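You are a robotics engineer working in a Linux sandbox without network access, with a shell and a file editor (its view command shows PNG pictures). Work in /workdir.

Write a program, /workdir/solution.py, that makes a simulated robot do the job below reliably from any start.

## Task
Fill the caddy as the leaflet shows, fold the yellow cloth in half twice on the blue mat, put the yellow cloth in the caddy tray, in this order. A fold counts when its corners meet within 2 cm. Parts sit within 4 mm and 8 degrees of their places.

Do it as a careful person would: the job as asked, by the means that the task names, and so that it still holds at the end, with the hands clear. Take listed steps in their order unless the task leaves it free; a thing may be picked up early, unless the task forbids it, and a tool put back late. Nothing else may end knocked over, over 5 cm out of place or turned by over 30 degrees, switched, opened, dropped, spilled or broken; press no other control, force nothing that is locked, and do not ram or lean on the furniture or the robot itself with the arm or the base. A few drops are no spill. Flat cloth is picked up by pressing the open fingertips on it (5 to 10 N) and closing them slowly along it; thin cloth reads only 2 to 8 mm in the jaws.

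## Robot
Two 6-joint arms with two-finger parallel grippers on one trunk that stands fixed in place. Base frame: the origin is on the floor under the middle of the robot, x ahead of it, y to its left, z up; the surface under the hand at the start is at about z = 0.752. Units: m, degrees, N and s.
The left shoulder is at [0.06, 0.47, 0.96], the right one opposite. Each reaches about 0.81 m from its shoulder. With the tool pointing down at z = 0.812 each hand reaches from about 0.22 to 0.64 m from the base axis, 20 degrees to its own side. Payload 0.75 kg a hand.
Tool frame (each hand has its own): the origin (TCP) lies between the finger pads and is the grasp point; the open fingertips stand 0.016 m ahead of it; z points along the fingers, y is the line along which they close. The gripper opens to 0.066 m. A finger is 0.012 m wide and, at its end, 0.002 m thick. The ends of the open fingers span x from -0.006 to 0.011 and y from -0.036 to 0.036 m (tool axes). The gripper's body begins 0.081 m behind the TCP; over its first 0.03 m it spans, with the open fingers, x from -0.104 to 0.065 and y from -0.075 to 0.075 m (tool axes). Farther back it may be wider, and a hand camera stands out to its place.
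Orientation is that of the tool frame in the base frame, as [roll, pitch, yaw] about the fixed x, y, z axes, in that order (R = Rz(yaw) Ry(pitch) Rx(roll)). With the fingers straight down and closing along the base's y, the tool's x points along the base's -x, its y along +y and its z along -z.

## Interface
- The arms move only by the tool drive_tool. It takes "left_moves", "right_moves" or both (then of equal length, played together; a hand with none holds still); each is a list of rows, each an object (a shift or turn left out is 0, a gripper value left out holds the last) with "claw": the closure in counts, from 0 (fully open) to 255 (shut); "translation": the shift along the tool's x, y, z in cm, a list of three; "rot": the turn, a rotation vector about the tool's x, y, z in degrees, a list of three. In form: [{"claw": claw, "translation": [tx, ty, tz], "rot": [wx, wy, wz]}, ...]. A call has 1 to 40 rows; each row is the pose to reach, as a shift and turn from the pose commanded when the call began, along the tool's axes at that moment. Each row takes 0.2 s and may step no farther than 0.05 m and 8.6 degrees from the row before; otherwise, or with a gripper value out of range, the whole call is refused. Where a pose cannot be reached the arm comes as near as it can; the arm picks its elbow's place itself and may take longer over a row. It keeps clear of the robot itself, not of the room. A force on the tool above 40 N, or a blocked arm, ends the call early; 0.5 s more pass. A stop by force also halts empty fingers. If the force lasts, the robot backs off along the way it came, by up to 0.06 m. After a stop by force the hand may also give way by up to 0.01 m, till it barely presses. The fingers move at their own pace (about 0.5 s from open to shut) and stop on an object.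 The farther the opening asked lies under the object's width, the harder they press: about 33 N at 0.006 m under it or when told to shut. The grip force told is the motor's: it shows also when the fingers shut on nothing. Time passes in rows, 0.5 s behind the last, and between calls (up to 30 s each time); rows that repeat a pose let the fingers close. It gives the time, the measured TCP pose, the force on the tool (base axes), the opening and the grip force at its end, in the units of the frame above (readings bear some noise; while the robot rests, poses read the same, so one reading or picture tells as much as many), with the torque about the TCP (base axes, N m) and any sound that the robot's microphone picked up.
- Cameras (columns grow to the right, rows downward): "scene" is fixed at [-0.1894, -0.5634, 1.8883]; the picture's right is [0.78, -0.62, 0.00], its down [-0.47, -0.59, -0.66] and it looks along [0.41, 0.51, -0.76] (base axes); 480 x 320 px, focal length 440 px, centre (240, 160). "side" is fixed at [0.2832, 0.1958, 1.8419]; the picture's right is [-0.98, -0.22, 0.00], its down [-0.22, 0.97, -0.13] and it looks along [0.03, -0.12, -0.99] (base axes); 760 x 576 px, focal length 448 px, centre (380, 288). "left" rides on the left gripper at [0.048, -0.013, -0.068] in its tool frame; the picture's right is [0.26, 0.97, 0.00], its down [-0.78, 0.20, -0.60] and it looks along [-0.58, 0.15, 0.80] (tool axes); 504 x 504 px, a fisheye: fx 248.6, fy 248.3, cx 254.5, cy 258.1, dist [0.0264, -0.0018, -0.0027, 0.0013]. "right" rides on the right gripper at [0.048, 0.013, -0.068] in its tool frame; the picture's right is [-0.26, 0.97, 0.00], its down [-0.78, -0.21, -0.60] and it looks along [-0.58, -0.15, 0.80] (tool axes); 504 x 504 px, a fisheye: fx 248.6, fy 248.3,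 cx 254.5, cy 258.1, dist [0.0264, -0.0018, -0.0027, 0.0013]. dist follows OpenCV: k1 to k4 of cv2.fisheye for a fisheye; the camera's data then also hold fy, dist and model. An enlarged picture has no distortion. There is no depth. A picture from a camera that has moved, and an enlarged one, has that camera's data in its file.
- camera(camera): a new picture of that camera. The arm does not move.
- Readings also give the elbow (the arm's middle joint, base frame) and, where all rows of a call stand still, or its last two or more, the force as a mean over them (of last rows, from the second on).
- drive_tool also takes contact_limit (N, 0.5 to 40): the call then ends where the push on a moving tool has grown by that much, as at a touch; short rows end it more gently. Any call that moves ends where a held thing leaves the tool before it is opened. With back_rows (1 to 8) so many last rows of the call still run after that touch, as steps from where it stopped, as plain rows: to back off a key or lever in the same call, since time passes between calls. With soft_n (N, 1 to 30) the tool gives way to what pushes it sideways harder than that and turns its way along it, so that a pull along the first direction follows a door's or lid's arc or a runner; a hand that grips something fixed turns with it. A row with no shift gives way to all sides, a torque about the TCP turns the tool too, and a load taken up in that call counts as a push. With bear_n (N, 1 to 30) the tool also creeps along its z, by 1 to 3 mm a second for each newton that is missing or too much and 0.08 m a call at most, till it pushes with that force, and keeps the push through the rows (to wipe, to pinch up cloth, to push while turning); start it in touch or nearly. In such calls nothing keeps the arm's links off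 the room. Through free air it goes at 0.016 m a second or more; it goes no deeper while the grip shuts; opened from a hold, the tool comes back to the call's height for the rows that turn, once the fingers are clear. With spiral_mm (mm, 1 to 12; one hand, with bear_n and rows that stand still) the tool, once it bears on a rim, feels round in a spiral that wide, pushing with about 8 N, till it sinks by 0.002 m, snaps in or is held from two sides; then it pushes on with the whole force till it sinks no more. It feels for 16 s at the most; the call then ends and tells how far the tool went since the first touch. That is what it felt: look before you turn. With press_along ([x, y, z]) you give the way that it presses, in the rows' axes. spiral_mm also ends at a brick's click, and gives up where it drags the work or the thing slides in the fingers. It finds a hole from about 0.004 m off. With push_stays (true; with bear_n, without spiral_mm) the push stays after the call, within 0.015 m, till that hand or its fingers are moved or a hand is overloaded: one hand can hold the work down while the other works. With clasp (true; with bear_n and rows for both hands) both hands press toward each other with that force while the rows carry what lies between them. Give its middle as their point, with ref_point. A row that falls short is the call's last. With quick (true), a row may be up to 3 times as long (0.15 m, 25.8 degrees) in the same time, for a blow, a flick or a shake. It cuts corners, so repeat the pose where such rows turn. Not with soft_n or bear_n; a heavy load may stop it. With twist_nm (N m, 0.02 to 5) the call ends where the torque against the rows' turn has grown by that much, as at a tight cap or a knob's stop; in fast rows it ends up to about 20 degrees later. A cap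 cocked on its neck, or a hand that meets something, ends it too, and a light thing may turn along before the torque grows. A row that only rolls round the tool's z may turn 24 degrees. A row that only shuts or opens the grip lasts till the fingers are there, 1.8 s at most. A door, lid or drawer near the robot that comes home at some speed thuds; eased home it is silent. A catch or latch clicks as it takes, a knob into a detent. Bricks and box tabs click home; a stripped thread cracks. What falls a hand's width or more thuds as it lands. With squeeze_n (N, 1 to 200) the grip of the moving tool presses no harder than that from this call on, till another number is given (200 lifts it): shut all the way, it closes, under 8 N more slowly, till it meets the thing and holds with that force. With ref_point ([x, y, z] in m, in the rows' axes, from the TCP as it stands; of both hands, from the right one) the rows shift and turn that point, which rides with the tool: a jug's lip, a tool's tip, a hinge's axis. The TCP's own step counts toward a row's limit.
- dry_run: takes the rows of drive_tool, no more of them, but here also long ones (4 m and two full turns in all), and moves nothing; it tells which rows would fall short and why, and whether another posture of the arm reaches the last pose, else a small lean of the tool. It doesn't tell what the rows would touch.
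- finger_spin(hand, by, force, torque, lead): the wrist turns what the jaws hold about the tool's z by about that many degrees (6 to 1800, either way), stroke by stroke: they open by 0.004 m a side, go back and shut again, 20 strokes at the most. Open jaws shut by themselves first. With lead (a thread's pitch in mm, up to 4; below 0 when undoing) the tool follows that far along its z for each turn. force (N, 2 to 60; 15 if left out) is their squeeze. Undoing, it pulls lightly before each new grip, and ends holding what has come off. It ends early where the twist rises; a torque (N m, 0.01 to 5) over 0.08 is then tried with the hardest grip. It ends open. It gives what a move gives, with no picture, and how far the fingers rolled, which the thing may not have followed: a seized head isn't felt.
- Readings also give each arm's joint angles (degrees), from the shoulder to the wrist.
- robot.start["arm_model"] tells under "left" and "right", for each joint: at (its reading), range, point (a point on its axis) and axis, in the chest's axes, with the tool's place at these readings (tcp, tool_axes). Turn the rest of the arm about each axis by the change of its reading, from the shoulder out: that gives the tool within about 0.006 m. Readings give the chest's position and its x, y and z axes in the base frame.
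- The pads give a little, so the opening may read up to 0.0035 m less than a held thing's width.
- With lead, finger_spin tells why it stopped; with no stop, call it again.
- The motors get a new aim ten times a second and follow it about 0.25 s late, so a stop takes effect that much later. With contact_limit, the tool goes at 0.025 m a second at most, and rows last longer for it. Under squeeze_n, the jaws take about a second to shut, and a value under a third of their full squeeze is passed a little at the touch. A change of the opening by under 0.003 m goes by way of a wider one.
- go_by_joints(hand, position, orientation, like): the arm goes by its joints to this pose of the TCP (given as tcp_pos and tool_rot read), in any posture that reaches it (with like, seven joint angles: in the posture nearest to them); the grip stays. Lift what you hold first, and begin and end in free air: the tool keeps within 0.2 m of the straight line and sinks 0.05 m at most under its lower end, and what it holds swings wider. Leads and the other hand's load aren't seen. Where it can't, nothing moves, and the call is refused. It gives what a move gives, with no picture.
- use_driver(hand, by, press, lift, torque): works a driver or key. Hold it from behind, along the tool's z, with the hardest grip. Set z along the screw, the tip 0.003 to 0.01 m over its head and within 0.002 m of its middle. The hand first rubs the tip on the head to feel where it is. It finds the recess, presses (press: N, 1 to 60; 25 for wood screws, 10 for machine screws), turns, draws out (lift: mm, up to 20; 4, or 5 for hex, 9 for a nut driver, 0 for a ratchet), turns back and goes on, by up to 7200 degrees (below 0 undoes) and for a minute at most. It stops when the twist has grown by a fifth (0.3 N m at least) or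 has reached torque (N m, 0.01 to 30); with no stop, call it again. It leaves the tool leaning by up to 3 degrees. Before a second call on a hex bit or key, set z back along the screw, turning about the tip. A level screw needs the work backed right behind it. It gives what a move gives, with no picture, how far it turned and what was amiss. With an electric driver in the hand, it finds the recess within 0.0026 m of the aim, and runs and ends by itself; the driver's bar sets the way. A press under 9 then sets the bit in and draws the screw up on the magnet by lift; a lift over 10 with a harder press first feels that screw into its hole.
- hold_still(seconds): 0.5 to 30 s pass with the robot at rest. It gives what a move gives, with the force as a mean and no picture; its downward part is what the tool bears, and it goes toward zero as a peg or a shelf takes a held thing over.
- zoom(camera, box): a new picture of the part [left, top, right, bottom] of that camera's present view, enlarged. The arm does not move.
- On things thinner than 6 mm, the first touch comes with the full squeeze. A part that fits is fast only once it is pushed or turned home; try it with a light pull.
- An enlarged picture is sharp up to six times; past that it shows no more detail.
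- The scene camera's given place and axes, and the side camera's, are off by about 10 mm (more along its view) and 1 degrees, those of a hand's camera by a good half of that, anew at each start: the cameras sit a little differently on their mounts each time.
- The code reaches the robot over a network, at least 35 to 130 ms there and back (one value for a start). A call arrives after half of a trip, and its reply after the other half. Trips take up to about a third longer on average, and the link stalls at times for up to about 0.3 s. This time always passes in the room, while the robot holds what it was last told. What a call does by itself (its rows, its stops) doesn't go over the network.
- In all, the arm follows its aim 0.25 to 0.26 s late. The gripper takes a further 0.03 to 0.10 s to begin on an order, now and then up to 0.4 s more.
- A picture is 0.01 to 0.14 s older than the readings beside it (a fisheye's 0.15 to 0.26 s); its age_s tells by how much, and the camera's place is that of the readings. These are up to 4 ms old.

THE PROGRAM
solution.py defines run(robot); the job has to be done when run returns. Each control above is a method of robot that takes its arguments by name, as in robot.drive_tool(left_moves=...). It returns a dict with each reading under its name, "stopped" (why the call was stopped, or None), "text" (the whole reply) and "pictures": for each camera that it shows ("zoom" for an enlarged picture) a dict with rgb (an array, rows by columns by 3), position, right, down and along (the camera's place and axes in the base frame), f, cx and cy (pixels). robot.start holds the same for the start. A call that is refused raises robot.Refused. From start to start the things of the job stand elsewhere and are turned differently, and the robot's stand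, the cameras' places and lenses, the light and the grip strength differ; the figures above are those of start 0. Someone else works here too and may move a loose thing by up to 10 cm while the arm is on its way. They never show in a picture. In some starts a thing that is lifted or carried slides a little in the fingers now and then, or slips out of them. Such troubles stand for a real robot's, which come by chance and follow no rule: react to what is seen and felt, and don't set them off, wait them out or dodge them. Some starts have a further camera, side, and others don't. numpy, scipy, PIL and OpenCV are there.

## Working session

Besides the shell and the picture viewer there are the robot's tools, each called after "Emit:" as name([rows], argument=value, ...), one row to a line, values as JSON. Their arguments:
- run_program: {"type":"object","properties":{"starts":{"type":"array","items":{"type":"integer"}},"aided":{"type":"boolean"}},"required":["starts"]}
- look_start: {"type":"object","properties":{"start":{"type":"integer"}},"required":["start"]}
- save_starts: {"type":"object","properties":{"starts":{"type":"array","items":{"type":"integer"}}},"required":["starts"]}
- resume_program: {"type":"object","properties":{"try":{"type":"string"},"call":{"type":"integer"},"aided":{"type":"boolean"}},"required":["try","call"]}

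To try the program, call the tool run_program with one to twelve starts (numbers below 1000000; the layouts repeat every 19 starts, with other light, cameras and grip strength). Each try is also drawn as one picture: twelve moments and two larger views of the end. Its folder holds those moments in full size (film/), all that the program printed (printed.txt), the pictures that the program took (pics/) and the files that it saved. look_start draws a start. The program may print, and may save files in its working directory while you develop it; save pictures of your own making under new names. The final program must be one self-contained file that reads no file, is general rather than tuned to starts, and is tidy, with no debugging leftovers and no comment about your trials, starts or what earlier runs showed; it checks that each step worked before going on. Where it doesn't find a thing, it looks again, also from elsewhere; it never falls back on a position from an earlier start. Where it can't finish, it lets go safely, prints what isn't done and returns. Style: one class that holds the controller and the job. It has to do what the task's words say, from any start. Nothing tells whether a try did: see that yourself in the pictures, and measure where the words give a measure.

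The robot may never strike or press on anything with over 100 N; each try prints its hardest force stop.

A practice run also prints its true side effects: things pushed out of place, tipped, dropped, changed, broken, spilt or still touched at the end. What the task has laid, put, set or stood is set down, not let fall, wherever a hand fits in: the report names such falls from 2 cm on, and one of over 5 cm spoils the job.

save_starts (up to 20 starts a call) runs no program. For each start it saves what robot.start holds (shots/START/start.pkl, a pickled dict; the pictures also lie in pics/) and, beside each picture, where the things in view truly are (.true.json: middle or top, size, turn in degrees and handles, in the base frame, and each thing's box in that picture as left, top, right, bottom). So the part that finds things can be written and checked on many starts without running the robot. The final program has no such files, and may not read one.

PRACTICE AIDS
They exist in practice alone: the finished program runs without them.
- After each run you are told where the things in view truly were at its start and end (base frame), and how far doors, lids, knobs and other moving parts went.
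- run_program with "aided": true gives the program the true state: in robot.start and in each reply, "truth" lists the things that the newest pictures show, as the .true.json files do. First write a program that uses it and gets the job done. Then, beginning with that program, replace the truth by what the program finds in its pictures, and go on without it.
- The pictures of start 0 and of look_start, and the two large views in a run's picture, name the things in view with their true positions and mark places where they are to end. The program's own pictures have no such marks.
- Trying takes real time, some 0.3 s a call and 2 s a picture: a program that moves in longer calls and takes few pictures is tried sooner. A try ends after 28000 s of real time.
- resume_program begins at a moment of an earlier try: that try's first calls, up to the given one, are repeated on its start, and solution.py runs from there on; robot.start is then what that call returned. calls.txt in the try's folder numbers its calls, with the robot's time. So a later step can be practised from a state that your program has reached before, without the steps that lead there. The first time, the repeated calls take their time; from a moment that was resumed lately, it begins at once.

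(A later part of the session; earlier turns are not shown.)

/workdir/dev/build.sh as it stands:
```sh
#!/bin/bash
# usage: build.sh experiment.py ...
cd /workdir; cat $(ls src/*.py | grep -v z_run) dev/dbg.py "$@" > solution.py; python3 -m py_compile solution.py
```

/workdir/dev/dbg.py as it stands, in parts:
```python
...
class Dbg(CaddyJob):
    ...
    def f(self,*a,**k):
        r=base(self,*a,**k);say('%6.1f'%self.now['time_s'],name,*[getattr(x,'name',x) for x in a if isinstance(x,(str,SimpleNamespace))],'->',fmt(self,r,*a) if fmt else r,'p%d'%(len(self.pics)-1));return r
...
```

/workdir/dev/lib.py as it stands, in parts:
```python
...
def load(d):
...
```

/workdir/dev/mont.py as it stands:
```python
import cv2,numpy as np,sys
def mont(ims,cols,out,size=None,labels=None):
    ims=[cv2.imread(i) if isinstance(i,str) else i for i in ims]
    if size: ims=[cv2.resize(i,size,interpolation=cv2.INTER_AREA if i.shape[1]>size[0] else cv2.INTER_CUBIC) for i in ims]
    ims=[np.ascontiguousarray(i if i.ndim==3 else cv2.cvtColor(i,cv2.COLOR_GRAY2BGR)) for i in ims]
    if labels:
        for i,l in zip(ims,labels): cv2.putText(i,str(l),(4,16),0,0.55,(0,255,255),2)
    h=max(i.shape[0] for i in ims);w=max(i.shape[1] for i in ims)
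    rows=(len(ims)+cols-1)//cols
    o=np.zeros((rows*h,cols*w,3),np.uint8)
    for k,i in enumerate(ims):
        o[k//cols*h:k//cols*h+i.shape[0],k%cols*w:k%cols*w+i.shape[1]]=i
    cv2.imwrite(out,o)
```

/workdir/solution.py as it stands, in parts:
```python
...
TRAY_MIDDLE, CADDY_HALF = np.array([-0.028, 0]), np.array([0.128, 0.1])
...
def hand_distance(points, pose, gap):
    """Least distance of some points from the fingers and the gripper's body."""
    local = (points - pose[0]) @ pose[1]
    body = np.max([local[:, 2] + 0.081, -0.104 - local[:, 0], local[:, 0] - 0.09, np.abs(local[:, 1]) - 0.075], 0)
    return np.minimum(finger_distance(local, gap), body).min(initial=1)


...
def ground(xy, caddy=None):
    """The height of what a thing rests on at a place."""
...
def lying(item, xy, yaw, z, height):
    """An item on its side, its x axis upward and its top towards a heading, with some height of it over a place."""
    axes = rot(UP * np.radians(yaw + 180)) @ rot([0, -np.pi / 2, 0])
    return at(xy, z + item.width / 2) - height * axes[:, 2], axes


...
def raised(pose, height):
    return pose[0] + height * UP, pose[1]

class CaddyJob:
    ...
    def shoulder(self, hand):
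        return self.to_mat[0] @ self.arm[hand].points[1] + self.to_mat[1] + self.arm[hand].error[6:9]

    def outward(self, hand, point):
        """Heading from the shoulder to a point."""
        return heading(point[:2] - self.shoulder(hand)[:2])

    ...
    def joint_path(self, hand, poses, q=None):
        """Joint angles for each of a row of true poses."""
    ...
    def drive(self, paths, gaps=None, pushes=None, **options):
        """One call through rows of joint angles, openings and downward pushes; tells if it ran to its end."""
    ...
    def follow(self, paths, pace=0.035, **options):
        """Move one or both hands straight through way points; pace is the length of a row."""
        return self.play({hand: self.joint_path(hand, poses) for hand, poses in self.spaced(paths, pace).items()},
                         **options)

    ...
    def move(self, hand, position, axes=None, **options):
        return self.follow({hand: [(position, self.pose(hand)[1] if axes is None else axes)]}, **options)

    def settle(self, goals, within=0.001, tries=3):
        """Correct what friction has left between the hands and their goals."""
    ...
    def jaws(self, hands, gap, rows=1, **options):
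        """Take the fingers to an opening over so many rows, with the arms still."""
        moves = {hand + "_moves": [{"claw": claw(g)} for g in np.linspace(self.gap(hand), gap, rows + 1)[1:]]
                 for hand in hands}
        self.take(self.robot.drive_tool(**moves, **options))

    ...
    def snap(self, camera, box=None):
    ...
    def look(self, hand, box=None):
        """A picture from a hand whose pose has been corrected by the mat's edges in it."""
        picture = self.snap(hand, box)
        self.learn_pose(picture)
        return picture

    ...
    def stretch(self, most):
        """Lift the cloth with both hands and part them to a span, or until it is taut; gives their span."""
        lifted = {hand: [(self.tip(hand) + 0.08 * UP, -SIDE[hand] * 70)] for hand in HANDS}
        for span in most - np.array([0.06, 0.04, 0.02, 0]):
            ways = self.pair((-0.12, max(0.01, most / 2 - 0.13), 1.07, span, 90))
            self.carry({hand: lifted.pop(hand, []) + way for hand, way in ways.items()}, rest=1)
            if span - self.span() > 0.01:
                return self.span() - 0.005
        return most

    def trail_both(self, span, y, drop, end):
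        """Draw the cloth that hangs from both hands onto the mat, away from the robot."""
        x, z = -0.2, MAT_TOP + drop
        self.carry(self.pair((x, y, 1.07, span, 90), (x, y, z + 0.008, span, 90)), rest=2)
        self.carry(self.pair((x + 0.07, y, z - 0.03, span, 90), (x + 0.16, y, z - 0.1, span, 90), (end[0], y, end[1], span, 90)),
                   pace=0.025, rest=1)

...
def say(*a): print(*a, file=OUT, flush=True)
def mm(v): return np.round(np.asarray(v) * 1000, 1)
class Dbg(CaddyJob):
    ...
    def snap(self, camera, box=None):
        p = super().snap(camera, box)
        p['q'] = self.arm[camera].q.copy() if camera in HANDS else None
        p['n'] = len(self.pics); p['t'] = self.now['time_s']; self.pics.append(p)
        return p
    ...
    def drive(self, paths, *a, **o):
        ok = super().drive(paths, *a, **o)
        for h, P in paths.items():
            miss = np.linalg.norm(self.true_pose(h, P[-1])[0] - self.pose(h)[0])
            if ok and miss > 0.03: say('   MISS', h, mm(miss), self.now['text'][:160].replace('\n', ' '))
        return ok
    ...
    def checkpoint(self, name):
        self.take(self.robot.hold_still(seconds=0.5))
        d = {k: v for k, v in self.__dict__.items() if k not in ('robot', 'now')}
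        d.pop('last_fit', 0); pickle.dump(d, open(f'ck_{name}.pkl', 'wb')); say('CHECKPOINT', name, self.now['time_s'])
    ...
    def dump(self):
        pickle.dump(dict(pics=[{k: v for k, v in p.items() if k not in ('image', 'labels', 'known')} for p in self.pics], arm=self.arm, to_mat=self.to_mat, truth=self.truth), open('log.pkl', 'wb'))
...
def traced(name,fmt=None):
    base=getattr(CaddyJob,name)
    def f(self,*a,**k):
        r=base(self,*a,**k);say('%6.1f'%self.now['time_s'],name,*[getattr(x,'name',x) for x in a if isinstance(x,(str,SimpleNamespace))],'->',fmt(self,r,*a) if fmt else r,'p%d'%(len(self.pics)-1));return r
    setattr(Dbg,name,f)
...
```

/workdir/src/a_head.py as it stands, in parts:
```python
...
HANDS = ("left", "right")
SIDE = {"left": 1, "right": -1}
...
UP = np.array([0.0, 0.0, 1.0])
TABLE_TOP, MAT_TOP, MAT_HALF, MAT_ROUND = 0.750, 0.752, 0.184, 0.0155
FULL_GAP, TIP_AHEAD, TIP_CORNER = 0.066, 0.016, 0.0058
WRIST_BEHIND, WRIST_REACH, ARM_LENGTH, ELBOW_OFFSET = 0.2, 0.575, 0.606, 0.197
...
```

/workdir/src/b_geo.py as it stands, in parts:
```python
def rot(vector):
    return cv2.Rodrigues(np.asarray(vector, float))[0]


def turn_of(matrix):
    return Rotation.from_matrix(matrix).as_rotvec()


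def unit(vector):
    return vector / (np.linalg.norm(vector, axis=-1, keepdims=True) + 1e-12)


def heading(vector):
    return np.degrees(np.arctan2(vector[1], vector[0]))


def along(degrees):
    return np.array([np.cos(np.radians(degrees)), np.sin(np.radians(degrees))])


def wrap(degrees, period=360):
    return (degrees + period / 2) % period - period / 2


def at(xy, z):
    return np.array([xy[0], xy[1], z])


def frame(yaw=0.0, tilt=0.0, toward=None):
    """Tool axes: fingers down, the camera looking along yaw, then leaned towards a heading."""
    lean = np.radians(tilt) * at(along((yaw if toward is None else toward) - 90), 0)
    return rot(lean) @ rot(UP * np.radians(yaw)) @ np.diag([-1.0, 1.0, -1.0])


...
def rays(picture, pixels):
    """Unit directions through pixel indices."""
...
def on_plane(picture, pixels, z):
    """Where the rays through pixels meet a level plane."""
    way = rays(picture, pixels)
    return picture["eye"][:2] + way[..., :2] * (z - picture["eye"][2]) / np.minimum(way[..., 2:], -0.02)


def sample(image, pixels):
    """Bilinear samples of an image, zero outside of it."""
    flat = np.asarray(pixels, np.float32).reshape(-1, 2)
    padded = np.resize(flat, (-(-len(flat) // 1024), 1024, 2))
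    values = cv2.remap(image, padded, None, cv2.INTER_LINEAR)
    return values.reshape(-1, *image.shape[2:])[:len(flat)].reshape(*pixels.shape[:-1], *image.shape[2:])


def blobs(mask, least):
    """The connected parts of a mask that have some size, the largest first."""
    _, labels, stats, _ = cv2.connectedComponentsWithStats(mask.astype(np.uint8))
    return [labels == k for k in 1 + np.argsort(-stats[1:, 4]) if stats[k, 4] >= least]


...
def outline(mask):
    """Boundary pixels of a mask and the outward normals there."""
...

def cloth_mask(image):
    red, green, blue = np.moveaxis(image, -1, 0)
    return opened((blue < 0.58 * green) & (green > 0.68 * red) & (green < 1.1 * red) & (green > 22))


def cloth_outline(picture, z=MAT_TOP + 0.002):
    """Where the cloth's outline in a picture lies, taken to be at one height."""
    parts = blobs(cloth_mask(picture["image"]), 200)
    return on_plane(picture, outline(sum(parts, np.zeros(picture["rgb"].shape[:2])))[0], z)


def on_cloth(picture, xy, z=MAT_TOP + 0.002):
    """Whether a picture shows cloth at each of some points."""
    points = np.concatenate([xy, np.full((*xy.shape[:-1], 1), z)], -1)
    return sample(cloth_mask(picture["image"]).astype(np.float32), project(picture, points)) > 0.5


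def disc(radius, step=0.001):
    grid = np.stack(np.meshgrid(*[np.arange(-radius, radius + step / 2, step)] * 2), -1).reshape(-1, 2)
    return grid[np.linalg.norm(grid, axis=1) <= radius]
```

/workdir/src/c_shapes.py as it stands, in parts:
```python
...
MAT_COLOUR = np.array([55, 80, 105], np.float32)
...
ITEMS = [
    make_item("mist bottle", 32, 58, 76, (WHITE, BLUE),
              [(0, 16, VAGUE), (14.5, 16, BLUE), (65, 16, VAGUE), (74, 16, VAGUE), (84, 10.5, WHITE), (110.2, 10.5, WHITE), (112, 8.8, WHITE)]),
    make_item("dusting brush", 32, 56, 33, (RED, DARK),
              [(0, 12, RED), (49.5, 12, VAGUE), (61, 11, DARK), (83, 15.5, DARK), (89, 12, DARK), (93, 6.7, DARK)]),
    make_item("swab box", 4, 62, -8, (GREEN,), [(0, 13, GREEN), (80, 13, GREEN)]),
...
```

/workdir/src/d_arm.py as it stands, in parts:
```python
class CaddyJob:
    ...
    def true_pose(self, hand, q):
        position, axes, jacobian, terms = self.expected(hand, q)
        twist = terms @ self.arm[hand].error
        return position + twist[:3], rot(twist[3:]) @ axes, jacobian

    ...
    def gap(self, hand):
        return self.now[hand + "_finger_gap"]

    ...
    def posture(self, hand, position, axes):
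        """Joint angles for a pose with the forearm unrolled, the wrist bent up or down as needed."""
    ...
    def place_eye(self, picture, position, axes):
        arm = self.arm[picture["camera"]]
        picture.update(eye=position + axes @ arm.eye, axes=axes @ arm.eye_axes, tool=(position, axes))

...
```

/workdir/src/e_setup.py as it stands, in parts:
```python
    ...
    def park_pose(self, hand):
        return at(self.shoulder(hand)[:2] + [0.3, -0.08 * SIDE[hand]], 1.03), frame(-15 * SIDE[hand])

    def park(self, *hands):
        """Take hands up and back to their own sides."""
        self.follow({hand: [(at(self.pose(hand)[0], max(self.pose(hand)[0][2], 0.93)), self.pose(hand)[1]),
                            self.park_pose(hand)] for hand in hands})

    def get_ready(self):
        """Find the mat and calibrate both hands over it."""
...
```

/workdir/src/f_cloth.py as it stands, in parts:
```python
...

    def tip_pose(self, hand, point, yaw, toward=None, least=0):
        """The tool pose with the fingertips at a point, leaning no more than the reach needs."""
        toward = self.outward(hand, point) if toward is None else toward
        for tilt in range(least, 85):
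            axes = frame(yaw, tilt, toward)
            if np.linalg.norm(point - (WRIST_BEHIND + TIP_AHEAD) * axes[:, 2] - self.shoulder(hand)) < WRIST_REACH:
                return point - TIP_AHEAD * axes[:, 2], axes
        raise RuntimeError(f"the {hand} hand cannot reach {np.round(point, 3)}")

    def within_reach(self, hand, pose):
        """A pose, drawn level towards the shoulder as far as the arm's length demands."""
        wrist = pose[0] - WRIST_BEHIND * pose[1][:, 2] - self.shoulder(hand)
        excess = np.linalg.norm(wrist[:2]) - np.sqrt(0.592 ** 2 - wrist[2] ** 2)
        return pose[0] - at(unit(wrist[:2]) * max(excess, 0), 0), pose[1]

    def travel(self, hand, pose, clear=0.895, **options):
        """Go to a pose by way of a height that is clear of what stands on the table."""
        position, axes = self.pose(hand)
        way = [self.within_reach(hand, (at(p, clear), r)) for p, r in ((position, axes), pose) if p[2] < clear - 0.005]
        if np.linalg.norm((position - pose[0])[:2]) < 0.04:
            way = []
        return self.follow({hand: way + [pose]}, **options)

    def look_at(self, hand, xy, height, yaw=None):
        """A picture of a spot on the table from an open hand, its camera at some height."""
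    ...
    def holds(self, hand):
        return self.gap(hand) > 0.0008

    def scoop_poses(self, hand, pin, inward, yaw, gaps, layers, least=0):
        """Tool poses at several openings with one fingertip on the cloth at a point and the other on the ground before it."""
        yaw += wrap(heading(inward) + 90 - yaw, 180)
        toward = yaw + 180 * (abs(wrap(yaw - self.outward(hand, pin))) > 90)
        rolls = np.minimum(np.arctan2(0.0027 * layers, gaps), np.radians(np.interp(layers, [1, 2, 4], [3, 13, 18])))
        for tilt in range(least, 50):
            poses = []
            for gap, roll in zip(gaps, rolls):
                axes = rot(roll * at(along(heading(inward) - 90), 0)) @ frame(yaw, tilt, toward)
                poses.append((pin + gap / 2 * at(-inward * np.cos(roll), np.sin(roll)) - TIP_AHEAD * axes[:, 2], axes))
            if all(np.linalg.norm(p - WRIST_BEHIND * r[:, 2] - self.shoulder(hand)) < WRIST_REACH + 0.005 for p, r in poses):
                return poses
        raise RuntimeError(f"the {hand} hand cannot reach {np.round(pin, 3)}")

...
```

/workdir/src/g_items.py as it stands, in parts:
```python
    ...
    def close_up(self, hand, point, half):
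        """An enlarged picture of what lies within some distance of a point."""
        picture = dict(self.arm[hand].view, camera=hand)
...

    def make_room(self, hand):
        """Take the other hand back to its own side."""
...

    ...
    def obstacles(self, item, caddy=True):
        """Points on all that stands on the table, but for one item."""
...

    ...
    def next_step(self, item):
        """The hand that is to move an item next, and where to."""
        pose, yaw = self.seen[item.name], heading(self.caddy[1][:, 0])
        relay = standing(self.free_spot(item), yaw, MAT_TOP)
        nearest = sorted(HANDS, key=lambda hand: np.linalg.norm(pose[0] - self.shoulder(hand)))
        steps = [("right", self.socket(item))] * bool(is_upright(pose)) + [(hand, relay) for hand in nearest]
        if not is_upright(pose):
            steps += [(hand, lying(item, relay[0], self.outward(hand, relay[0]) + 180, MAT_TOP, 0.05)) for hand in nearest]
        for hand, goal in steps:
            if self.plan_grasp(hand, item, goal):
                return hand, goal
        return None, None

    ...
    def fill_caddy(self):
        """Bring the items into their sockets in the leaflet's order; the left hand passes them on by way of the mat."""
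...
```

```bash
cd /workdir; python3 - <<'E'
p='src/g_items.py';s=open(p).read()
s=s.replace("""            steps += [(hand, lying(item, relay[0], self.outward(hand, relay[0]) + 180, MAT_TOP, 0.05)) for hand in nearest]""",
"""            steps += [(hand, lying(item, relay[0], self.outward(hand, relay[0]) + turn, MAT_TOP, 0.05))
                      for hand in nearest for turn in (95, -95)]""")
open(p,'w').write(s)
p='src/e_setup.py';s=open(p).read()
s=s.replace("""        self.follow({hand: [(at(self.pose(hand)[0], max(self.pose(hand)[0][2], 0.93)), self.pose(hand)[1]),
                            self.park_pose(hand)] for hand in hands})""","""        self.follow({hand: [self.within_reach(hand, raised(self.pose(hand), max(0.93 - self.pose(hand)[0][2], 0))),
                            self.park_pose(hand)] for hand in hands})""")
open(p,'w').write(s)
p='src/b_geo.py';s=open(p).read()
s=s.replace("""    return on_plane(picture, outline(sum(parts, np.zeros(picture["rgb"].shape[:2])))[0], z)
""","""    rim = on_plane(picture, outline(sum(parts, np.zeros(picture["rgb"].shape[:2])))[0], z)
    return rim[(rim[:, 0] < 0.27) & (np.abs(rim) < 0.6).all(1)]
""").replace("[good]\n\n\n\ndef cloth_mask","[good]\n\n\ndef cloth_mask")
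s+='''

def tip_near(picture, xy, away, radius=0.07):
    """The cloth's farthest tip in some direction round a place: where it is, the way into the cloth, and its angle."""
    rim = cloth_outline(picture)
    rim = rim[np.linalg.norm(rim - xy, axis=1) < radius]
    if not len(rim):
        raise RuntimeError("the cloth is not where it was")
    tip, around = rim[np.argmax(rim @ away)], disc(0.035)
    covered = on_cloth(picture, tip + around)
    return tip, unit(around[covered].sum(0)), 360 * covered.mean()


def four_corners(rim):
    """The corners of an outline that is roughly a rectangle: near left, near right, far right and far left."""
    turn = wrap(cv2.minAreaRect(rim.astype(np.float32))[2], 90)
    return np.array([rim[np.argmax(rim @ along(turn + way))] for way in (135, -135, -45, 45)])


def misshape(rim, corners):
    """How far an outline strays from the straight sides between its corners."""
    return np.percentile([abs(cv2.pointPolygonTest(corners.astype(np.float32), (float(x), float(y)), True))
                          for x, y in rim[::3]], 97)
'''
open(p,'w').write(s)
p='src/f_cloth.py';s=open(p).read()
a=s.index("    def scoop_poses(self")
s=s[:a]+'''    def scoop_poses(self, hand, pin, inward, yaw, gaps, layers):
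        """Tool poses at several openings with one fingertip on the cloth at a point and the other on the ground before it."""
        rolls = np.minimum(np.arctan2(0.0027 * layers, gaps), np.radians(np.interp(layers, [1, 2], [3, 13])))
        points, yaw = self.obstacles(None), yaw + wrap(heading(inward) + 90 - yaw, 180)
        toward = yaw + 180 * (abs(wrap(yaw - self.outward(hand, pin))) > 90)
        for tilt in range(40):
            poses = []
            for gap, roll in zip(gaps, rolls):
                axes = rot(roll * at(along(heading(inward) - 90), 0)) @ frame(yaw, tilt, toward)
                poses.append((pin + gap / 2 * at(-inward * np.cos(roll), np.sin(roll)) - TIP_AHEAD * axes[:, 2], axes))
            if all(np.linalg.norm(pose[0] - WRIST_BEHIND * pose[1][:, 2] - self.shoulder(hand)) < WRIST_REACH + 0.007
                   and hand_distance(points, pose, gap) > 0.001 for pose, gap in zip(poses, gaps)):
                return poses
        return None

    def scoop(self, hand, rim, inward, yaw, inside=0.024, layers=1, force=7):
        """Pin the cloth with one fingertip and slide the other against its rim; tells if it is held."""
        gaps = (inside + 0.01) * np.r_[np.linspace(1, 0, 9), 0, 0]
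        poses = self.scoop_poses(hand, at(rim + inward * inside, ground(rim, self.caddy)), inward, yaw, gaps, layers)
        if poses is None:
            return False
        above = raised(poses[0], 0.025)
        self.travel(hand, above, gap=gaps[0], rest=1)
        self.settle({hand: above}, 0.002)
        way = [raised(poses[0], height) for height in (0.018, 0.011, 0.007, 0.004, 0.001, 0.001)]
        self.drive({hand: self.joint_path(hand, way + [raised(pose, 0.001) for pose in poses])},
                   np.r_[np.full(6, gaps[0]), gaps], np.r_[0, 0, 0, 0, force / 2, force + 0.3 * (np.arange(12) % 2)])
        self.follow({hand: [raised(self.pose(hand), 0.015)]}, pace=0.008, gap=0, rest=1)
        return self.holds(hand)

    def carry(self, ways, **options):
        """Take the fingertips that hold the cloth through way points, each a position and a yaw."""
        self.follow({hand: [self.tip_pose(hand, np.asarray(point, float), yaw) for point, yaw in way]
                     for hand, way in ways.items()}, **options)
        if self.now["stopped"] or not all(self.holds(hand) for hand in ways):
            raise RuntimeError("the cloth slipped or caught")

    def release(self, hands, sweep=(0, 0)):
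        """Open the fingers, sweep them level by some way, and lift them off the cloth."""
        self.jaws(hands, 0.028, 2)
        self.follow({hand: [self.within_reach(hand, (self.pose(hand)[0] + at(sweep, height), self.pose(hand)[1]))
                            for height in (0.003, 0.06)] for hand in hands}, pace=0.015)

    def pat(self, hand, xy, yaw, force=6):
        """Press the cloth down under both fingertips."""
        pose = self.tip_pose(hand, at(xy, ground(xy, self.caddy) + 0.004), yaw)
        self.travel(hand, raised(pose, 0.035), clear=0.8, gap=0.03)
        self.drive({hand: self.joint_path(hand, [raised(pose, height) for height in (0.022, 0.012, 0.005, 0.002, 0, 0, 0, 0, 0.012, 0.035)])},
                   pushes=force * np.array([0, 0, 0, 0, 0.5, 1, 1.05, 1, 0, 0]))
'''
open(p,'w').write(s)
p='src/a_head.py';s=open(p).read()
s=s.replace("FULL_GAP, TIP_AHEAD","CLOTH_SIDE, CORNER_SPAN = 0.29, 0.272\nFULL_GAP, TIP_AHEAD",1)
open(p,'w').write(s)
E
cat > src/h_spread.py <<'E'

    # Spreading the cloth

    def find_cloth(self, near=(-0.02, 0.12), height=0.38):
        """A picture of the whole cloth from above, and its outline."""
        for spot in (near, (0.02, 0.3), (-0.03, -0.25), (-0.1, 0.05)):
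            spot = np.array(spot)
            for _ in range(3):
                hand = HANDS[int(spot[1] < -0.04)]
                self.make_room(hand)
                picture = self.look_at(hand, spot, height, 0)
                rim = cloth_outline(picture)
                if not len(rim):
                    break
                spot, before = (rim.min(0) + rim.max(0)) / 2, spot
                if np.linalg.norm(spot - before) < 0.07:
                    return picture, rim
        raise RuntimeError("the yellow cloth was not found")

    def take_tip(self, hand, xy, away, yaw=None):
        """Look closely at a tip of the cloth that points some way and scoop it up; tells if it is held."""
        yaw = self.outward(hand, xy) if yaw is None else yaw
        for inside in (0.024, 0.028, 0.032):
            xy, inward, _ = tip_near(self.look_at(hand, xy, 0.17, yaw), xy, away)
            if self.scoop(hand, xy, inward, yaw, inside):
                return True
        return False

    def take_any_tip(self, picture, rim, attempt):
        """Take the cloth into the left hand by a tip that is sharp and near, another one at each attempt."""
        tips = []
        for away in along(np.arange(0, 360, 30)).T:
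            xy, inward, angle = tip_near(picture, rim[np.argmax(rim @ away)], away, 0.01)
            reach = np.linalg.norm(xy - self.shoulder("left")[:2])
            if reach < 0.63 and all(np.linalg.norm(xy - other[1]) > 0.03 for other in tips):
                tips.append((angle / 180 + 15 * max(reach - 0.55, 0), xy, -inward))
        tips.sort(key=lambda tip: tip[0])
        return any(self.take_tip("left", *tips[(attempt + k) % len(tips)][1:]) for k in range(min(len(tips), 2)))

    def fetch(self, picture, rim, attempt):
        """Pinch the cloth where it lies with the nearer hand and lay it on the near side of the mat."""
        spots = rim.mean(0) + disc(0.12, 0.015)
        spots = spots[on_cloth(picture, spots[:, None] + disc(0.025, 0.0125)).all(1)]
        hand = HANDS[int(rim[:, 1].mean() < 0)]
        self.make_room(hand)
        for xy in sorted(spots, key=lambda spot: np.linalg.norm(spot - self.shoulder(hand)[:2]))[attempt % 3::3][:6]:
            yaw = self.outward(hand, xy)
            if self.scoop(hand, xy - 0.015 * along(yaw + 90), along(yaw + 90), yaw, 0.035):
                self.carry({hand: [(at(xy, 1.12), yaw), ((-0.08, -0.08, 1.12), yaw), ((-0.08, 0, 0.9), yaw),
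                                   ((-0.08, 0.08, 0.79), yaw)]})
                return self.release([hand])

    def span(self):
        return np.linalg.norm(self.tip("left") - self.tip("right"))

    @staticmethod
    def pair(y, span, *stations):
        """Way points for both hands side by side; a station is their x, their z and how far they are turned inward."""
        return {hand: [((x, y + SIDE[hand] * span / 2, z), -SIDE[hand] * turn) for x, z, turn in stations] for hand in HANDS}

    def hanging_length(self):
        """How far the cloth hangs down from the left hand, as the right one sees it."""
        self.move("right", np.array([-0.17, -0.36, 0.92]), frame(70, 20), rest=2, gap=FULL_GAP)
        picture, top = self.snap("right"), self.tip("left")
        parts = blobs(cloth_mask(picture["image"]), 200)
        if not parts:
            raise RuntimeError("the cloth does not hang from the left hand")
        way = rays(picture, outline(parts[0])[0])
        reach = way[:, :2] @ (top - picture["eye"])[:2] / (way[:, :2] ** 2).sum(1)
        return np.clip(top[2] - (picture["eye"][2] + reach * way[:, 2]).min(), 0.15, 0.4)

    def stretch(self, y, most):
        """Lift the cloth with both hands and part them to a span, or until it is taut; gives their span."""
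        lifted = {hand: [(self.tip(hand) + 0.08 * UP, -SIDE[hand] * 90)] for hand in HANDS}
        for span in most - np.array([0.045, 0.02, 0]):
            ways = self.pair(y, span, (-0.12, 1.07, 90))
            self.carry({hand: lifted.pop(hand, []) + way for hand, way in ways.items()}, rest=1)
            if span - self.span() > 0.01:
                return self.span() - 0.005
        return most

    def trail(self, y, span, drop, end):
        """Draw the cloth that hangs from both hands onto the mat, away from the robot."""
        x, z = -0.2, MAT_TOP + drop
        self.carry(self.pair(y, span, (x, 1.07, 90), (x, z + 0.008, 90)), rest=2)
        self.carry(self.pair(y, span, (x + 0.07, z - 0.03, 90), (x + 0.16, z - 0.1, 90), (end, 0.84, 90)), pace=0.025, rest=1)

    def lay_down(self, y, span, hands=HANDS):
        """Lower the held edge behind the part that lies on the mat, and let go of it."""
        self.carry(self.pair(max(y, span / 2 - 0.11), span, (0.02, 0.775, 90)))
        self.release(hands)

    def spread(self, picture, rim, attempt):
        """Take the cloth hand over hand by its lowest corners, which ends with two neighbouring ones, and lay it out."""
        self.make_room("left")
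        if not self.take_any_tip(picture, rim, attempt):
            return self.fetch(picture, rim, attempt)
        start, way = np.array([-0.11, -0.13]), along(72)
        self.carry({"left": [(self.tip("left") + 0.25 * UP, -30), (at(start, 1.2), -30)]}, rest=1)
        drop = self.hanging_length()
        self.carry({"left": [(at(start + ahead * way, MAT_TOP + height), -30) for ahead, height in (
            (0, drop + 0.012), (0.09, drop - 0.03), (0.19, drop - 0.1), (drop + 0.04, 0.03))]}, pace=0.025)
        xy = tip_near(self.look_at("right", start + 0.07 * way, 0.27), start, -way, 0.25)[0]
        if not self.take_tip("right", xy, -way):
            raise RuntimeError("the cloth's lowest corner could not be taken")
        y = max(0.02, drop / 2 - 0.11)
        span = self.stretch(y, drop)
        self.trail(y, span, 0.24, 0.06)
        self.lay_down(y, span, ["left"])
        xy = tip_near(self.look_at("left", np.array([-0.08, y]), 0.3, -90), np.array([-0.1, y]), along(180), 0.25)[0]
        if not self.take_tip("left", xy, along(180), -90):
            raise RuntimeError("the cloth's next corner could not be taken")
        span = self.stretch(0.03, CORNER_SPAN)
        self.trail(0.03, span, 0.28, 0.11)
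        self.lay_down(0.03, span)

    def put_cloth_down(self):
        """Lower what the hands still hold of the cloth onto the mat, let go and take the hands back."""
        holding = [hand for hand in HANDS if 0.0008 < self.gap(hand) < 0.012]
        if holding:
            ends = {hand: np.array([-0.04, 0.02 + 0.1 * SIDE[hand] * (len(holding) - 0.6)]) for hand in holding}
            if len(holding) == 1:
                self.make_room(holding[0])
            self.follow({hand: [self.tip_pose(hand, at(xy, z), -60 * SIDE[hand]) for xy, z in (
                (self.tip(hand), max(self.tip(hand)[2], 0.93)), (ends[hand], max(self.tip(hand)[2], 0.93)), (ends[hand], 0.785))]
                for hand in holding})
            self.release(holding)
        self.park(*HANDS)
E
cat > src/i_fold.py <<'E'

    # Folding the cloth

    def near_corners(self, picture, rim):
        """The two corners of the cloth's near edge if that lies straight and in reach, else None."""
        tips = [tip_near(picture, rim[np.argmax(rim @ along(way))], along(way), 0.01) for way in (135, -135)]
        (left, _, _), (right, _, _) = tips
        if (abs(np.linalg.norm(left - right) - CLOTH_SIDE) < 0.02 and abs(heading(left - right) - 90) < 25
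                and all(60 < angle < 125 for _, _, angle in tips) and np.linalg.norm(right - self.shoulder("right")[:2]) < 0.62):
            return {"left": left, "right": right}
        return None

    def fold_once(self, corners):
        """Take the near corners, draw the cloth out flat and lay them on the other two; tells if it came to that."""
        for hand in HANDS:
            if not self.take_tip(hand, corners[hand], along(135 * SIDE[hand]), -135 * SIDE[hand]):
                raise RuntimeError("a corner of the cloth could not be taken")
        y = -0.02
        span = self.stretch(y, CORNER_SPAN)
        self.trail(y, span, 0.28, 0.1)
        self.carry(self.pair(y, span, (0.055, 0.857, 100), (0.01, 0.862, 110)), pace=0.02, rest=2)
        self.trailing = tips = [tip_near(self.look(hand), np.array([-0.14, y + SIDE[hand] * CLOTH_SIDE / 2]), along(135 * SIDE[hand]))
                                for hand in HANDS]
        edge = tips[0][0] - tips[1][0]
        if span < CORNER_SPAN - 0.015 or abs(np.linalg.norm(edge) - CLOTH_SIDE) > 0.012 or any(abs(tip[2] - 90) > 18 for tip in tips):
            self.carry(self.pair(0.03, span, (0.11, 0.84, 90)))
            self.lay_down(0.03, span)
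            return False
        turn = heading(edge) - 90
        ends = {hand: (at(tip[0] + 0.016 * along(turn - 45 * SIDE[hand]), MAT_TOP + 0.008), turn - 135 * SIDE[hand])
                for hand, tip in zip(HANDS, tips)}
        self.carry({hand: [(end + at(back * along(turn), height), yaw + SIDE[hand] * short) for back, height, short in (
            (0.07, 0.08, 10), (0.025, 0.04, 0), (0, 0, 0))] for hand, (end, yaw) in ends.items()}, pace=0.018, rest=1)
        self.settle({hand: self.tip_pose(hand, *end) for hand, end in ends.items()}, 0.0015)
        self.release(HANDS)
        return True

    def folded(self, near, size):
        """The cloth's four corners if it lies as a neat rectangle of a size, else None."""
        picture, rim = self.find_cloth(near, 0.3)
        corners = four_corners(rim)
        sides = np.linalg.norm(corners - np.roll(corners, -1, 0), axis=1)
        self.measured = sides, misshape(rim, corners)
        self.close_up(picture["camera"], at(corners.mean(0), MAT_TOP), 0.62 * size[0] + 0.02)
        if np.abs(sides - np.tile(size, 2)).max() < 0.025 and misshape(rim, corners) < 0.02:
            return corners
        return None

    def take_left_side(self, hand, corners, layers):
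        """Scoop up all layers at the middle of the folded cloth's left side; gives the way into the cloth if it is held."""
        ends = corners[[0, 3]]
        self.make_room(hand)
        for inside in (0.032, 0.036):
            inward = along(heading(ends[1] - ends[0]) - 90)
            picture = self.look_at(hand, ends.mean(0), 0.2, 0)
            ends = np.array([tip_near(picture, xy, along(heading(inward) + turn), 0.04)[0] for xy, turn in zip(ends, (-135, 135))])
            rim = cloth_outline(picture) - ends.mean(0)
            rim = rim[(np.abs(rim @ unit(ends[1] - ends[0])) < 0.008) & (np.abs(rim @ inward) < 0.03)]
            if len(rim) and self.scoop(hand, ends.mean(0) + (rim @ inward).min() * inward, inward, 0, inside, layers):
                return heading(inward) + 90
        raise RuntimeError("the folded cloth could not be taken")

    def fold_again(self, corners):
        """Lay the left end of the folded strip on its right end."""
        first = self.take_left_side("left", corners, 2)
        last = heading(corners[2] - corners[1])
        start, end = self.tip("left"), at(corners[1:3].mean(0) + 0.024 * along(last + 90), MAT_TOP + 0.012)
        self.carry({"left": [(start + share * (end - start) + height * UP, first + share * (last - first)) for share, height in (
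            (0.1, 0.05), (0.3, 0.095), (0.5, 0.11), (0.7, 0.095), (0.9, 0.05), (1, 0))]}, pace=0.02, rest=1)
        self.settle({"left": self.tip_pose("left", end, last)}, 0.002, 2)
        self.release(["left"], 0.025 * along(last - 90))

    def stow(self, corners):
        """Lift the folded cloth by its last fold and draw it over the tray's right rim onto its floor."""
        yaw = self.take_left_side("right", corners, 4)
        origin, axes = self.caddy
        middle, turn = origin[:2] + axes[:2, :2] @ TRAY_MIDDLE, heading(axes[:, 0])
        start = self.tip("right")
        self.carry({"right": [(start + [0, -0.03, 0.07], yaw), (start + [0, -0.1, 0.15], yaw),
                              (at(middle - 0.115 * axes[:2, 1], 0.92), turn)]}, pace=0.025, rest=1)
        self.carry({"right": [(at(middle + across * axes[:2, 1], z), turn) for across, z in (
            (-0.115, 0.893), (-0.05, 0.87), (0.01, 0.83), (0.045, 0.79), (0.056, 0.768))]}, pace=0.018, rest=1)
        self.release(["right"])
E
cat > dev/cl4.py <<'E'
def cl(j,c=(0.0,0.06),half=0.28,tag='',keep=False):
    j.top(c,half)
    if not keep: j.pics.pop()
    if not j.truth: return
    c=j.truth['yellow cloth'];C=np.array(c['own_corners'])-j.origin();D=np.linalg.norm(C[:,None]-C,axis=-1)
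    say('  cloth',tag,mm(C).round().astype(int).tolist(),'d',mm(D[np.triu_indices(4,1)]).round().astype(int).tolist(),c['lies_open'],c['top_z']);return C
traced('scoop',lambda j,r,h,xy,u,*a:(r,mm(xy).round().tolist(),round(heading(u)),'tilt',int(np.degrees(np.arccos(-j.pose(h)[1][2,2]))),j.gap(h)))
traced('stretch',lambda j,r,*a:(int(mm(r)),int(mm(j.span()))));traced('hanging_length',lambda j,r,*a:int(mm(r)))
traced('near_corners',lambda j,r,*a:r and [mm(v).round().tolist() for v in r.values()])
traced('fold_once',lambda j,r,*a:(r,[(mm(t[0]).round().tolist(),int(t[2])) for t in j.trailing]))
traced('folded',lambda j,r,*a:(r is not None,mm(j.measured[0]).round().tolist(),float(mm(j.measured[1]))))
traced('fetch')
E
cat > dev/e26.py <<'E'
def experiment(j):
    if not j.placed:
        j.get_ready();j.fill_caddy();j.park(*HANDS);j.checkpoint('filled');j.dump();os.rename('log.pkl','items.pkl');del j.pics[:]
    near=(0.05,0.3);fails=0
    for attempt in range(7):
        try:
            p,rim=j.find_cloth(near);near=(-0.05,0.03);C=j.near_corners(p,rim)
            if C is None or fails>1: j.spread(p,rim,attempt);fails=0;cl(j,tag='spread');continue
            if not j.fold_once(C): fails+=1;cl(j,tag='relaid');continue
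            C=j.folded((-0.07,-0.02),(0.29,0.145));cl(j,tag='fold1');j.checkpoint('fold1_%d'%attempt)
            if C is None: fails=2;continue
            j.fold_again(C);K=C;C=j.folded((-0.07,-0.09),(0.145,0.145));cl(j,tag='fold2');j.checkpoint('fold2_%d'%attempt)
            if C is None: fails=2;continue
            j.pat('right',K[1]+[0.022,0.022],45);cl(j,tag='pat');j.pat('right',C[1:3].mean(0)+[0,0.02],90);cl(j,tag='pat2')
            C=j.folded((-0.07,-0.09),(0.145,0.145))
            j.stow(C);cl(j,tag='tray');j.folded((-0.065,-0.31),(0.145,0.145));j.park(*HANDS);cl(j,tag='end');return
        except RuntimeError as e:
            say('ERR',e);j.put_cloth_down();cl(j,tag='down')
E
dev/build.sh dev/cl4.py dev/e26.py; python3 -m pyflakes solution.py 2>/dev/null | head
```

```text
(no output)
```

```bash
cd /workdir; cat > dev/mock.py <<'E'
from lib import *
import copy,traceback
L0=pickle.load(open('runs/031_start2/ck_fold1.pkl','rb'))
VIEW=dict(rgb=np.zeros((504,504,3),np.uint8),f=248.6,fy=248.3,cx=254.5,cy=258.1,dist=[0.0264,-0.0018,-0.0027,0.0013],model='fisheye')
PIX=np.stack(np.meshgrid(np.arange(504),np.arange(504)),-1)
def rect(x0,x1,y0,y1,a=0):
    P=np.array([[x0,y1],[x0,y0],[x1,y0],[x1,y1]]);c=P.mean(0);return c+(P-c)@rot(UP*np.radians(a))[:2,:2].T
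class Mock(CaddyJob):
    def __init__(s,shift):
        s.__dict__.update(copy.deepcopy({k:v for k,v in L0.items() if k!='pics'}));s.placed=list(ITEMS);s.to_mat=(s.to_mat[0],s.to_mat[1]-at(shift,0))
        s.now={'stopped':None,'left_finger_gap':0.066,'right_finger_gap':0.066};s.t=0;s.worst={};s.tag=''
        for h in HANDS: s.arm[h].view=VIEW;s.arm[h].q=s.posture(h,*s.park_pose(h))
    def low(s,k,v):
        if v<s.worst.get(k,(9e9,))[0]: s.worst[k]=(round(float(v),3),[f.name for f in traceback.extract_stack()[2:-3]][-4:])
    def drive(s,paths,gaps=None,pushes=None,**o):
        n=len(next(iter(paths.values())));s.t+=0.2*n+0.6;pts=s.obstacles(None)
        for h,P in paths.items():
            for a,b in zip([s.arm[h].q]+P,P):
                A,B=s.true_pose(h,a),s.true_pose(h,b)
                s.low('step',0.05-np.linalg.norm(A[0]-B[0]));s.low('turn',8.6-np.degrees(np.linalg.norm(turn_of(A[1]@B[1].T))));s.low('J6',np.degrees(b[4]));s.low('J7',175-abs(np.degrees(b[5])))
                s.low('room',hand_distance(pts,B[:2],s.gap(h)))
            s.arm[h].q=P[-1]
            if gaps is not None: s.now[h+'_finger_gap']=max(gaps[n-1],0.002)
        s.low('hands',np.linalg.norm((s.pose('left')[0]-0.1*s.pose('left')[1][:,2])-(s.pose('right')[0]-0.1*s.pose('right')[1][:,2])))
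        return True
    def jaws(s,hands,gap,rows=1,**o):
        for h in hands: s.now[h+'_finger_gap']=gap
    def learn_pose(s,p): pass
    def hanging_length(s):
        s.move("right",np.array([-0.17,-0.36,0.92]),frame(70,20),rest=2,gap=FULL_GAP);s.poly=np.array([[-0.07,-0.1],[0,0.2],[-0.14,0.1]]);return s.drop
    def trail(s,y,span,drop,end):
        super().trail(y,span,drop,end);s.poly=np.array([[-0.11,y],[0.05,y-0.17],[0.05,y+0.17]]) if drop<0.25 else rect(end-0.242,end+0.05,y-0.145,y+0.145,s.skew)
    def snap(s,camera,box=None):
        p=dict(VIEW,camera=camera,gap=s.gap(camera));s.place_eye(p,*s.pose(camera));xy=on_plane(p,PIX,0.754)
        M=np.zeros((1400,1400),np.float32);cv2.fillPoly(M,[np.rint(s.poly*1000+700).astype(int)],1)
        m=sample(M,xy*1000+700)[...,None];p['image']=(m*[170,140,30]+(1-m)*MAT_COLOUR).astype(np.float32);return p
if __name__=='__main__':
  for shift,drop,skew in(((0,0),0.36,4),((0,0.05),0.4,-4),((-0.05,-0.05),0.22,5),((-0.05,0.05),0.3,0)):
    j=Mock(np.array(shift));j.drop=drop;j.skew=skew
    try:
        j.poly=np.array([[0,0.376],[0.008,0.272],[0.193,0.209],[0.197,0.414]]);j.spread(*j.find_cloth((0.05,0.3)),0)
        p,rim=j.find_cloth((-0.05,0.03));C=j.near_corners(p,rim);r=j.fold_once(C);j.poly=rect(-0.142,0.003,-0.165,0.125,skew)
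        C=j.folded((-0.07,-0.02),(0.29,0.145));j.fold_again(C);j.poly=rect(-0.142,0.003,-0.165,-0.02,skew)
        C=j.folded((-0.07,-0.09),(0.145,0.145));j.pat('right',C[1]+[0.022,0.022],45);j.pat('right',C[1:3].mean(0)+[0,0.02],90);j.stow(C);j.poly=rect(-0.14,0.005,-0.38,-0.24)
        j.fetch(*j.find_cloth((-0.065,-0.31),0.3),0);j.now['left_finger_gap']=0.002;j.put_cloth_down();print('ok',r,round(j.t))
    except Exception: print(traceback.format_exc()[-900:])
    print(shift,j.worst)
E
python3 dev/mock.py
```

```text
ok True 216
(0, 0) {'step': (0.015, ['look_at', 'travel', 'follow', 'play']), 'turn': (2.106, ['look_at', 'travel', 'follow', 'play']), 'J6': (33.784, ['take_tip']), 'J7': (83.022, ['carry', 'follow', 'play']), 'room': (0.014, ['release', 'follow', 'play']), 'hands': (0.214, ['take_tip', 'scoop', 'follow', 'play'])}
Traceback (most recent call last):
  File "/workdir/dev/mock.py", line 44, in <module>
    C=j.folded((-0.07,-0.09),(0.145,0.145));j.pat('right',C[1]+[0.022,0.022],45);j.pat('right',C[1:3].mean(0)+[0,0.02],90);j.stow(C);j.poly=rect(-0.14,0.005,-0.38,-0.24)
                                                                                                                           ~~~~~~^^^
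  File "<string>", line 1487, in stow
  File "<string>", line 1473, in take_left_side
RuntimeError: the folded cloth could not be taken

(0, 0.05) {'step': (0.015, ['carry', 'follow', 'play']), 'turn': (2.107, ['look_at', 'travel', 'follow', 'play']), 'J6': (30.082, ['take_tip']), 'J7': (68.46, ['take_tip']), 'room': (0.007, ['lay_down', 'carry', 'follow', 'play']), 'hands': (0.238, ['take_tip', 'scoop', 'follow', 'play'])}
ok True 215
(-0.05, -0.05) {'step': (0.015, ['carry', 'follow', 'play']), 'turn': (2.106, ['look_at', 'travel', 'follow', 'play']), 'J6': (32.893, ['take_left_side']), 'J7': (82.353, ['carry', 'follow', 'play']), 'room': (0.014, ['release', 'follow', 'play']), 'hands': (0.157, ['take_tip', 'scoop', 'follow', 'play'])}
Traceback (most recent call last):
  File "/workdir/dev/mock.py", line 44, in <module>
    C=j.folded((-0.07,-0.09),(0.145,0.145));j.pat('right',C[1]+[0.022,0.022],45);j.pat('right',C[1:3].mean(0)+[0,0.02],90);j.stow(C);j.poly=rect(-0.14,0.005,-0.38,-0.24)
                                                                                                                           ~~~~~~^^^
  File "<string>", line 1487, in stow
  File "<string>", line 1473, in take_left_side
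RuntimeError: the folded cloth could not be taken

(-0.05, 0.05) {'step': (0.015, ['carry', 'follow', 'play']), 'turn': (2.107, ['look_at', 'travel', 'follow', 'play']), 'J6': (25.799, ['take_tip']), 'J7': (81.661, ['take_tip']), 'room': (0.017, ['lay_down', 'carry', 'follow', 'play']), 'hands': (0.189, ['take_tip', 'scoop', 'follow', 'play'])}
```

```bash
cd /workdir; python3 - <<'E'
p='src/f_cloth.py';s=open(p).read()
s=s.replace("for tilt in range(40):","for tilt in range(25):")
open(p,'w').write(s)
p='src/i_fold.py';s=open(p).read()
a=s.index("    def take_left_side(");b=s.index("    def fold_again(")
s=s[:a]+'''    def take_left_side(self, hand, corners, layers):
        """Scoop up all layers at the middle of the folded cloth's left side; gives the side's heading and the hand's slant to it."""
        ends, yaw = corners[[0, 3]], heading(corners[3] - corners[0])
        self.make_room(hand)
        for inside in (0.032, 0.036):
            picture = self.look_at(hand, ends.mean(0), 0.2, 0)
            ends = np.array([tip_near(picture, xy, along(yaw + turn), 0.04)[0] for xy, turn in zip(ends, (135, 45))])
            yaw = heading(ends[1] - ends[0])
            rim = (cloth_outline(picture) - ends.mean(0)) @ np.array([along(yaw), along(yaw + 90)]).T
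            rim = ends.mean(0) + along(yaw + 90) * rim[(np.abs(rim) < [0.008, 0.03]).all(1), 1].max(initial=-0.01)
            for slant in (0, 15, 30, 40):
                inward = along(yaw + slant - 90)
                start = rim - along(yaw) * inside / 2 * np.sin(np.radians(slant))
                if self.scoop_poses(hand, at(start + inside * inward, MAT_TOP), inward, yaw, [inside + 0.01, 0], layers):
                    break
            if self.scoop(hand, start, inward, yaw, inside, layers):
                return yaw, slant
        raise RuntimeError("the folded cloth could not be taken")

'''+s[b:]
s=s.replace('first = self.take_left_side("left", corners, 2)','first, slant = self.take_left_side("left", corners, 2)')
s=s.replace("first + share * (last - first))","slant + first + share * (last - first))").replace('self.tip_pose("left", end, last)','self.tip_pose("left", end, last + slant)')
s=s.replace('yaw = self.take_left_side("right", corners, 4)','yaw, slant = self.take_left_side("right", corners, 4)').replace("heading(axes[:, 0])\n","heading(axes[:, 0]) + slant\n").replace("0.07], yaw)","0.07], yaw + slant)").replace("0.15], yaw)","0.15], yaw + slant)")
open(p,'w').write(s)
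E
python3 dev/mock.py | cut -c1-200; dev/build.sh dev/cl4.py dev/e26.py
```

```text
ok True 216
(0, 0) {'step': (0.015, ['look_at', 'travel', 'follow', 'play']), 'turn': (2.106, ['look_at', 'travel', 'follow', 'play']), 'J6': (33.784, ['take_tip']), 'J7': (83.022, ['carry', 'follow', 'play']), '
ok True 235
(0, 0.05) {'step': (0.015, ['carry', 'follow', 'play']), 'turn': (2.107, ['look_at', 'travel', 'follow', 'play']), 'J6': (29.307, ['carry', 'follow', 'play']), 'J7': (68.46, ['take_tip']), 'room': (-0
ok True 215
(-0.05, -0.05) {'step': (0.015, ['carry', 'follow', 'play']), 'turn': (2.106, ['look_at', 'travel', 'follow', 'play']), 'J6': (32.914, ['take_left_side']), 'J7': (82.353, ['carry', 'follow', 'play']),
ok True 235
(-0.05, 0.05) {'step': (0.015, ['carry', 'follow', 'play']), 'turn': (2.107, ['look_at', 'travel', 'follow', 'play']), 'J6': (25.799, ['take_tip']), 'J7': (81.661, ['take_tip']), 'room': (-0.002, []),
```

```bash
cd /workdir; python3 - <<'E'
p='src/f_cloth.py';s=open(p).read()
s=s.replace("def carry(self, ways, **options):","def carry(self, ways, lean=0, **options):").replace("self.tip_pose(hand, np.asarray(point, float), yaw) for point","self.tip_pose(hand, np.asarray(point, float), yaw, lean) for point")
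s=s.replace('''def tip_pose(self, hand, point, yaw, toward=None, least=0):''','''def tip_pose(self, hand, point, yaw, least=0):''').replace('''        toward = self.outward(hand, point) if toward is None else toward
        for tilt in range(least, 85):
            axes = frame(yaw, tilt, toward)''','''        for tilt in range(least, 85):
            axes = frame(yaw, tilt, self.outward(hand, point))''')
open(p,'w').write(s)
p='src/i_fold.py';s=open(p).read()
s=s.replace("0.92), turn)]}, pace=0.025, rest=1)","0.92), turn)]}, 10, pace=0.025, rest=1)").replace("(0.056, 0.768))]}, pace=0.018","(0.056, 0.768))]}, 10, pace=0.018")
open(p,'w').write(s)
E
python3 dev/mock.py | grep -o "^ok.*\|'room[^]]*"; dev/build.sh dev/cl4.py dev/e26.py
```

```text
ok True 215
'room': (0.017, ['lay_down', 'carry', 'follow', 'play'
ok True 235
'room': (0.003, [
ok True 215
'room': (0.02, ['release', 'follow', 'play'
ok True 235
'room': (-0.002, [
```

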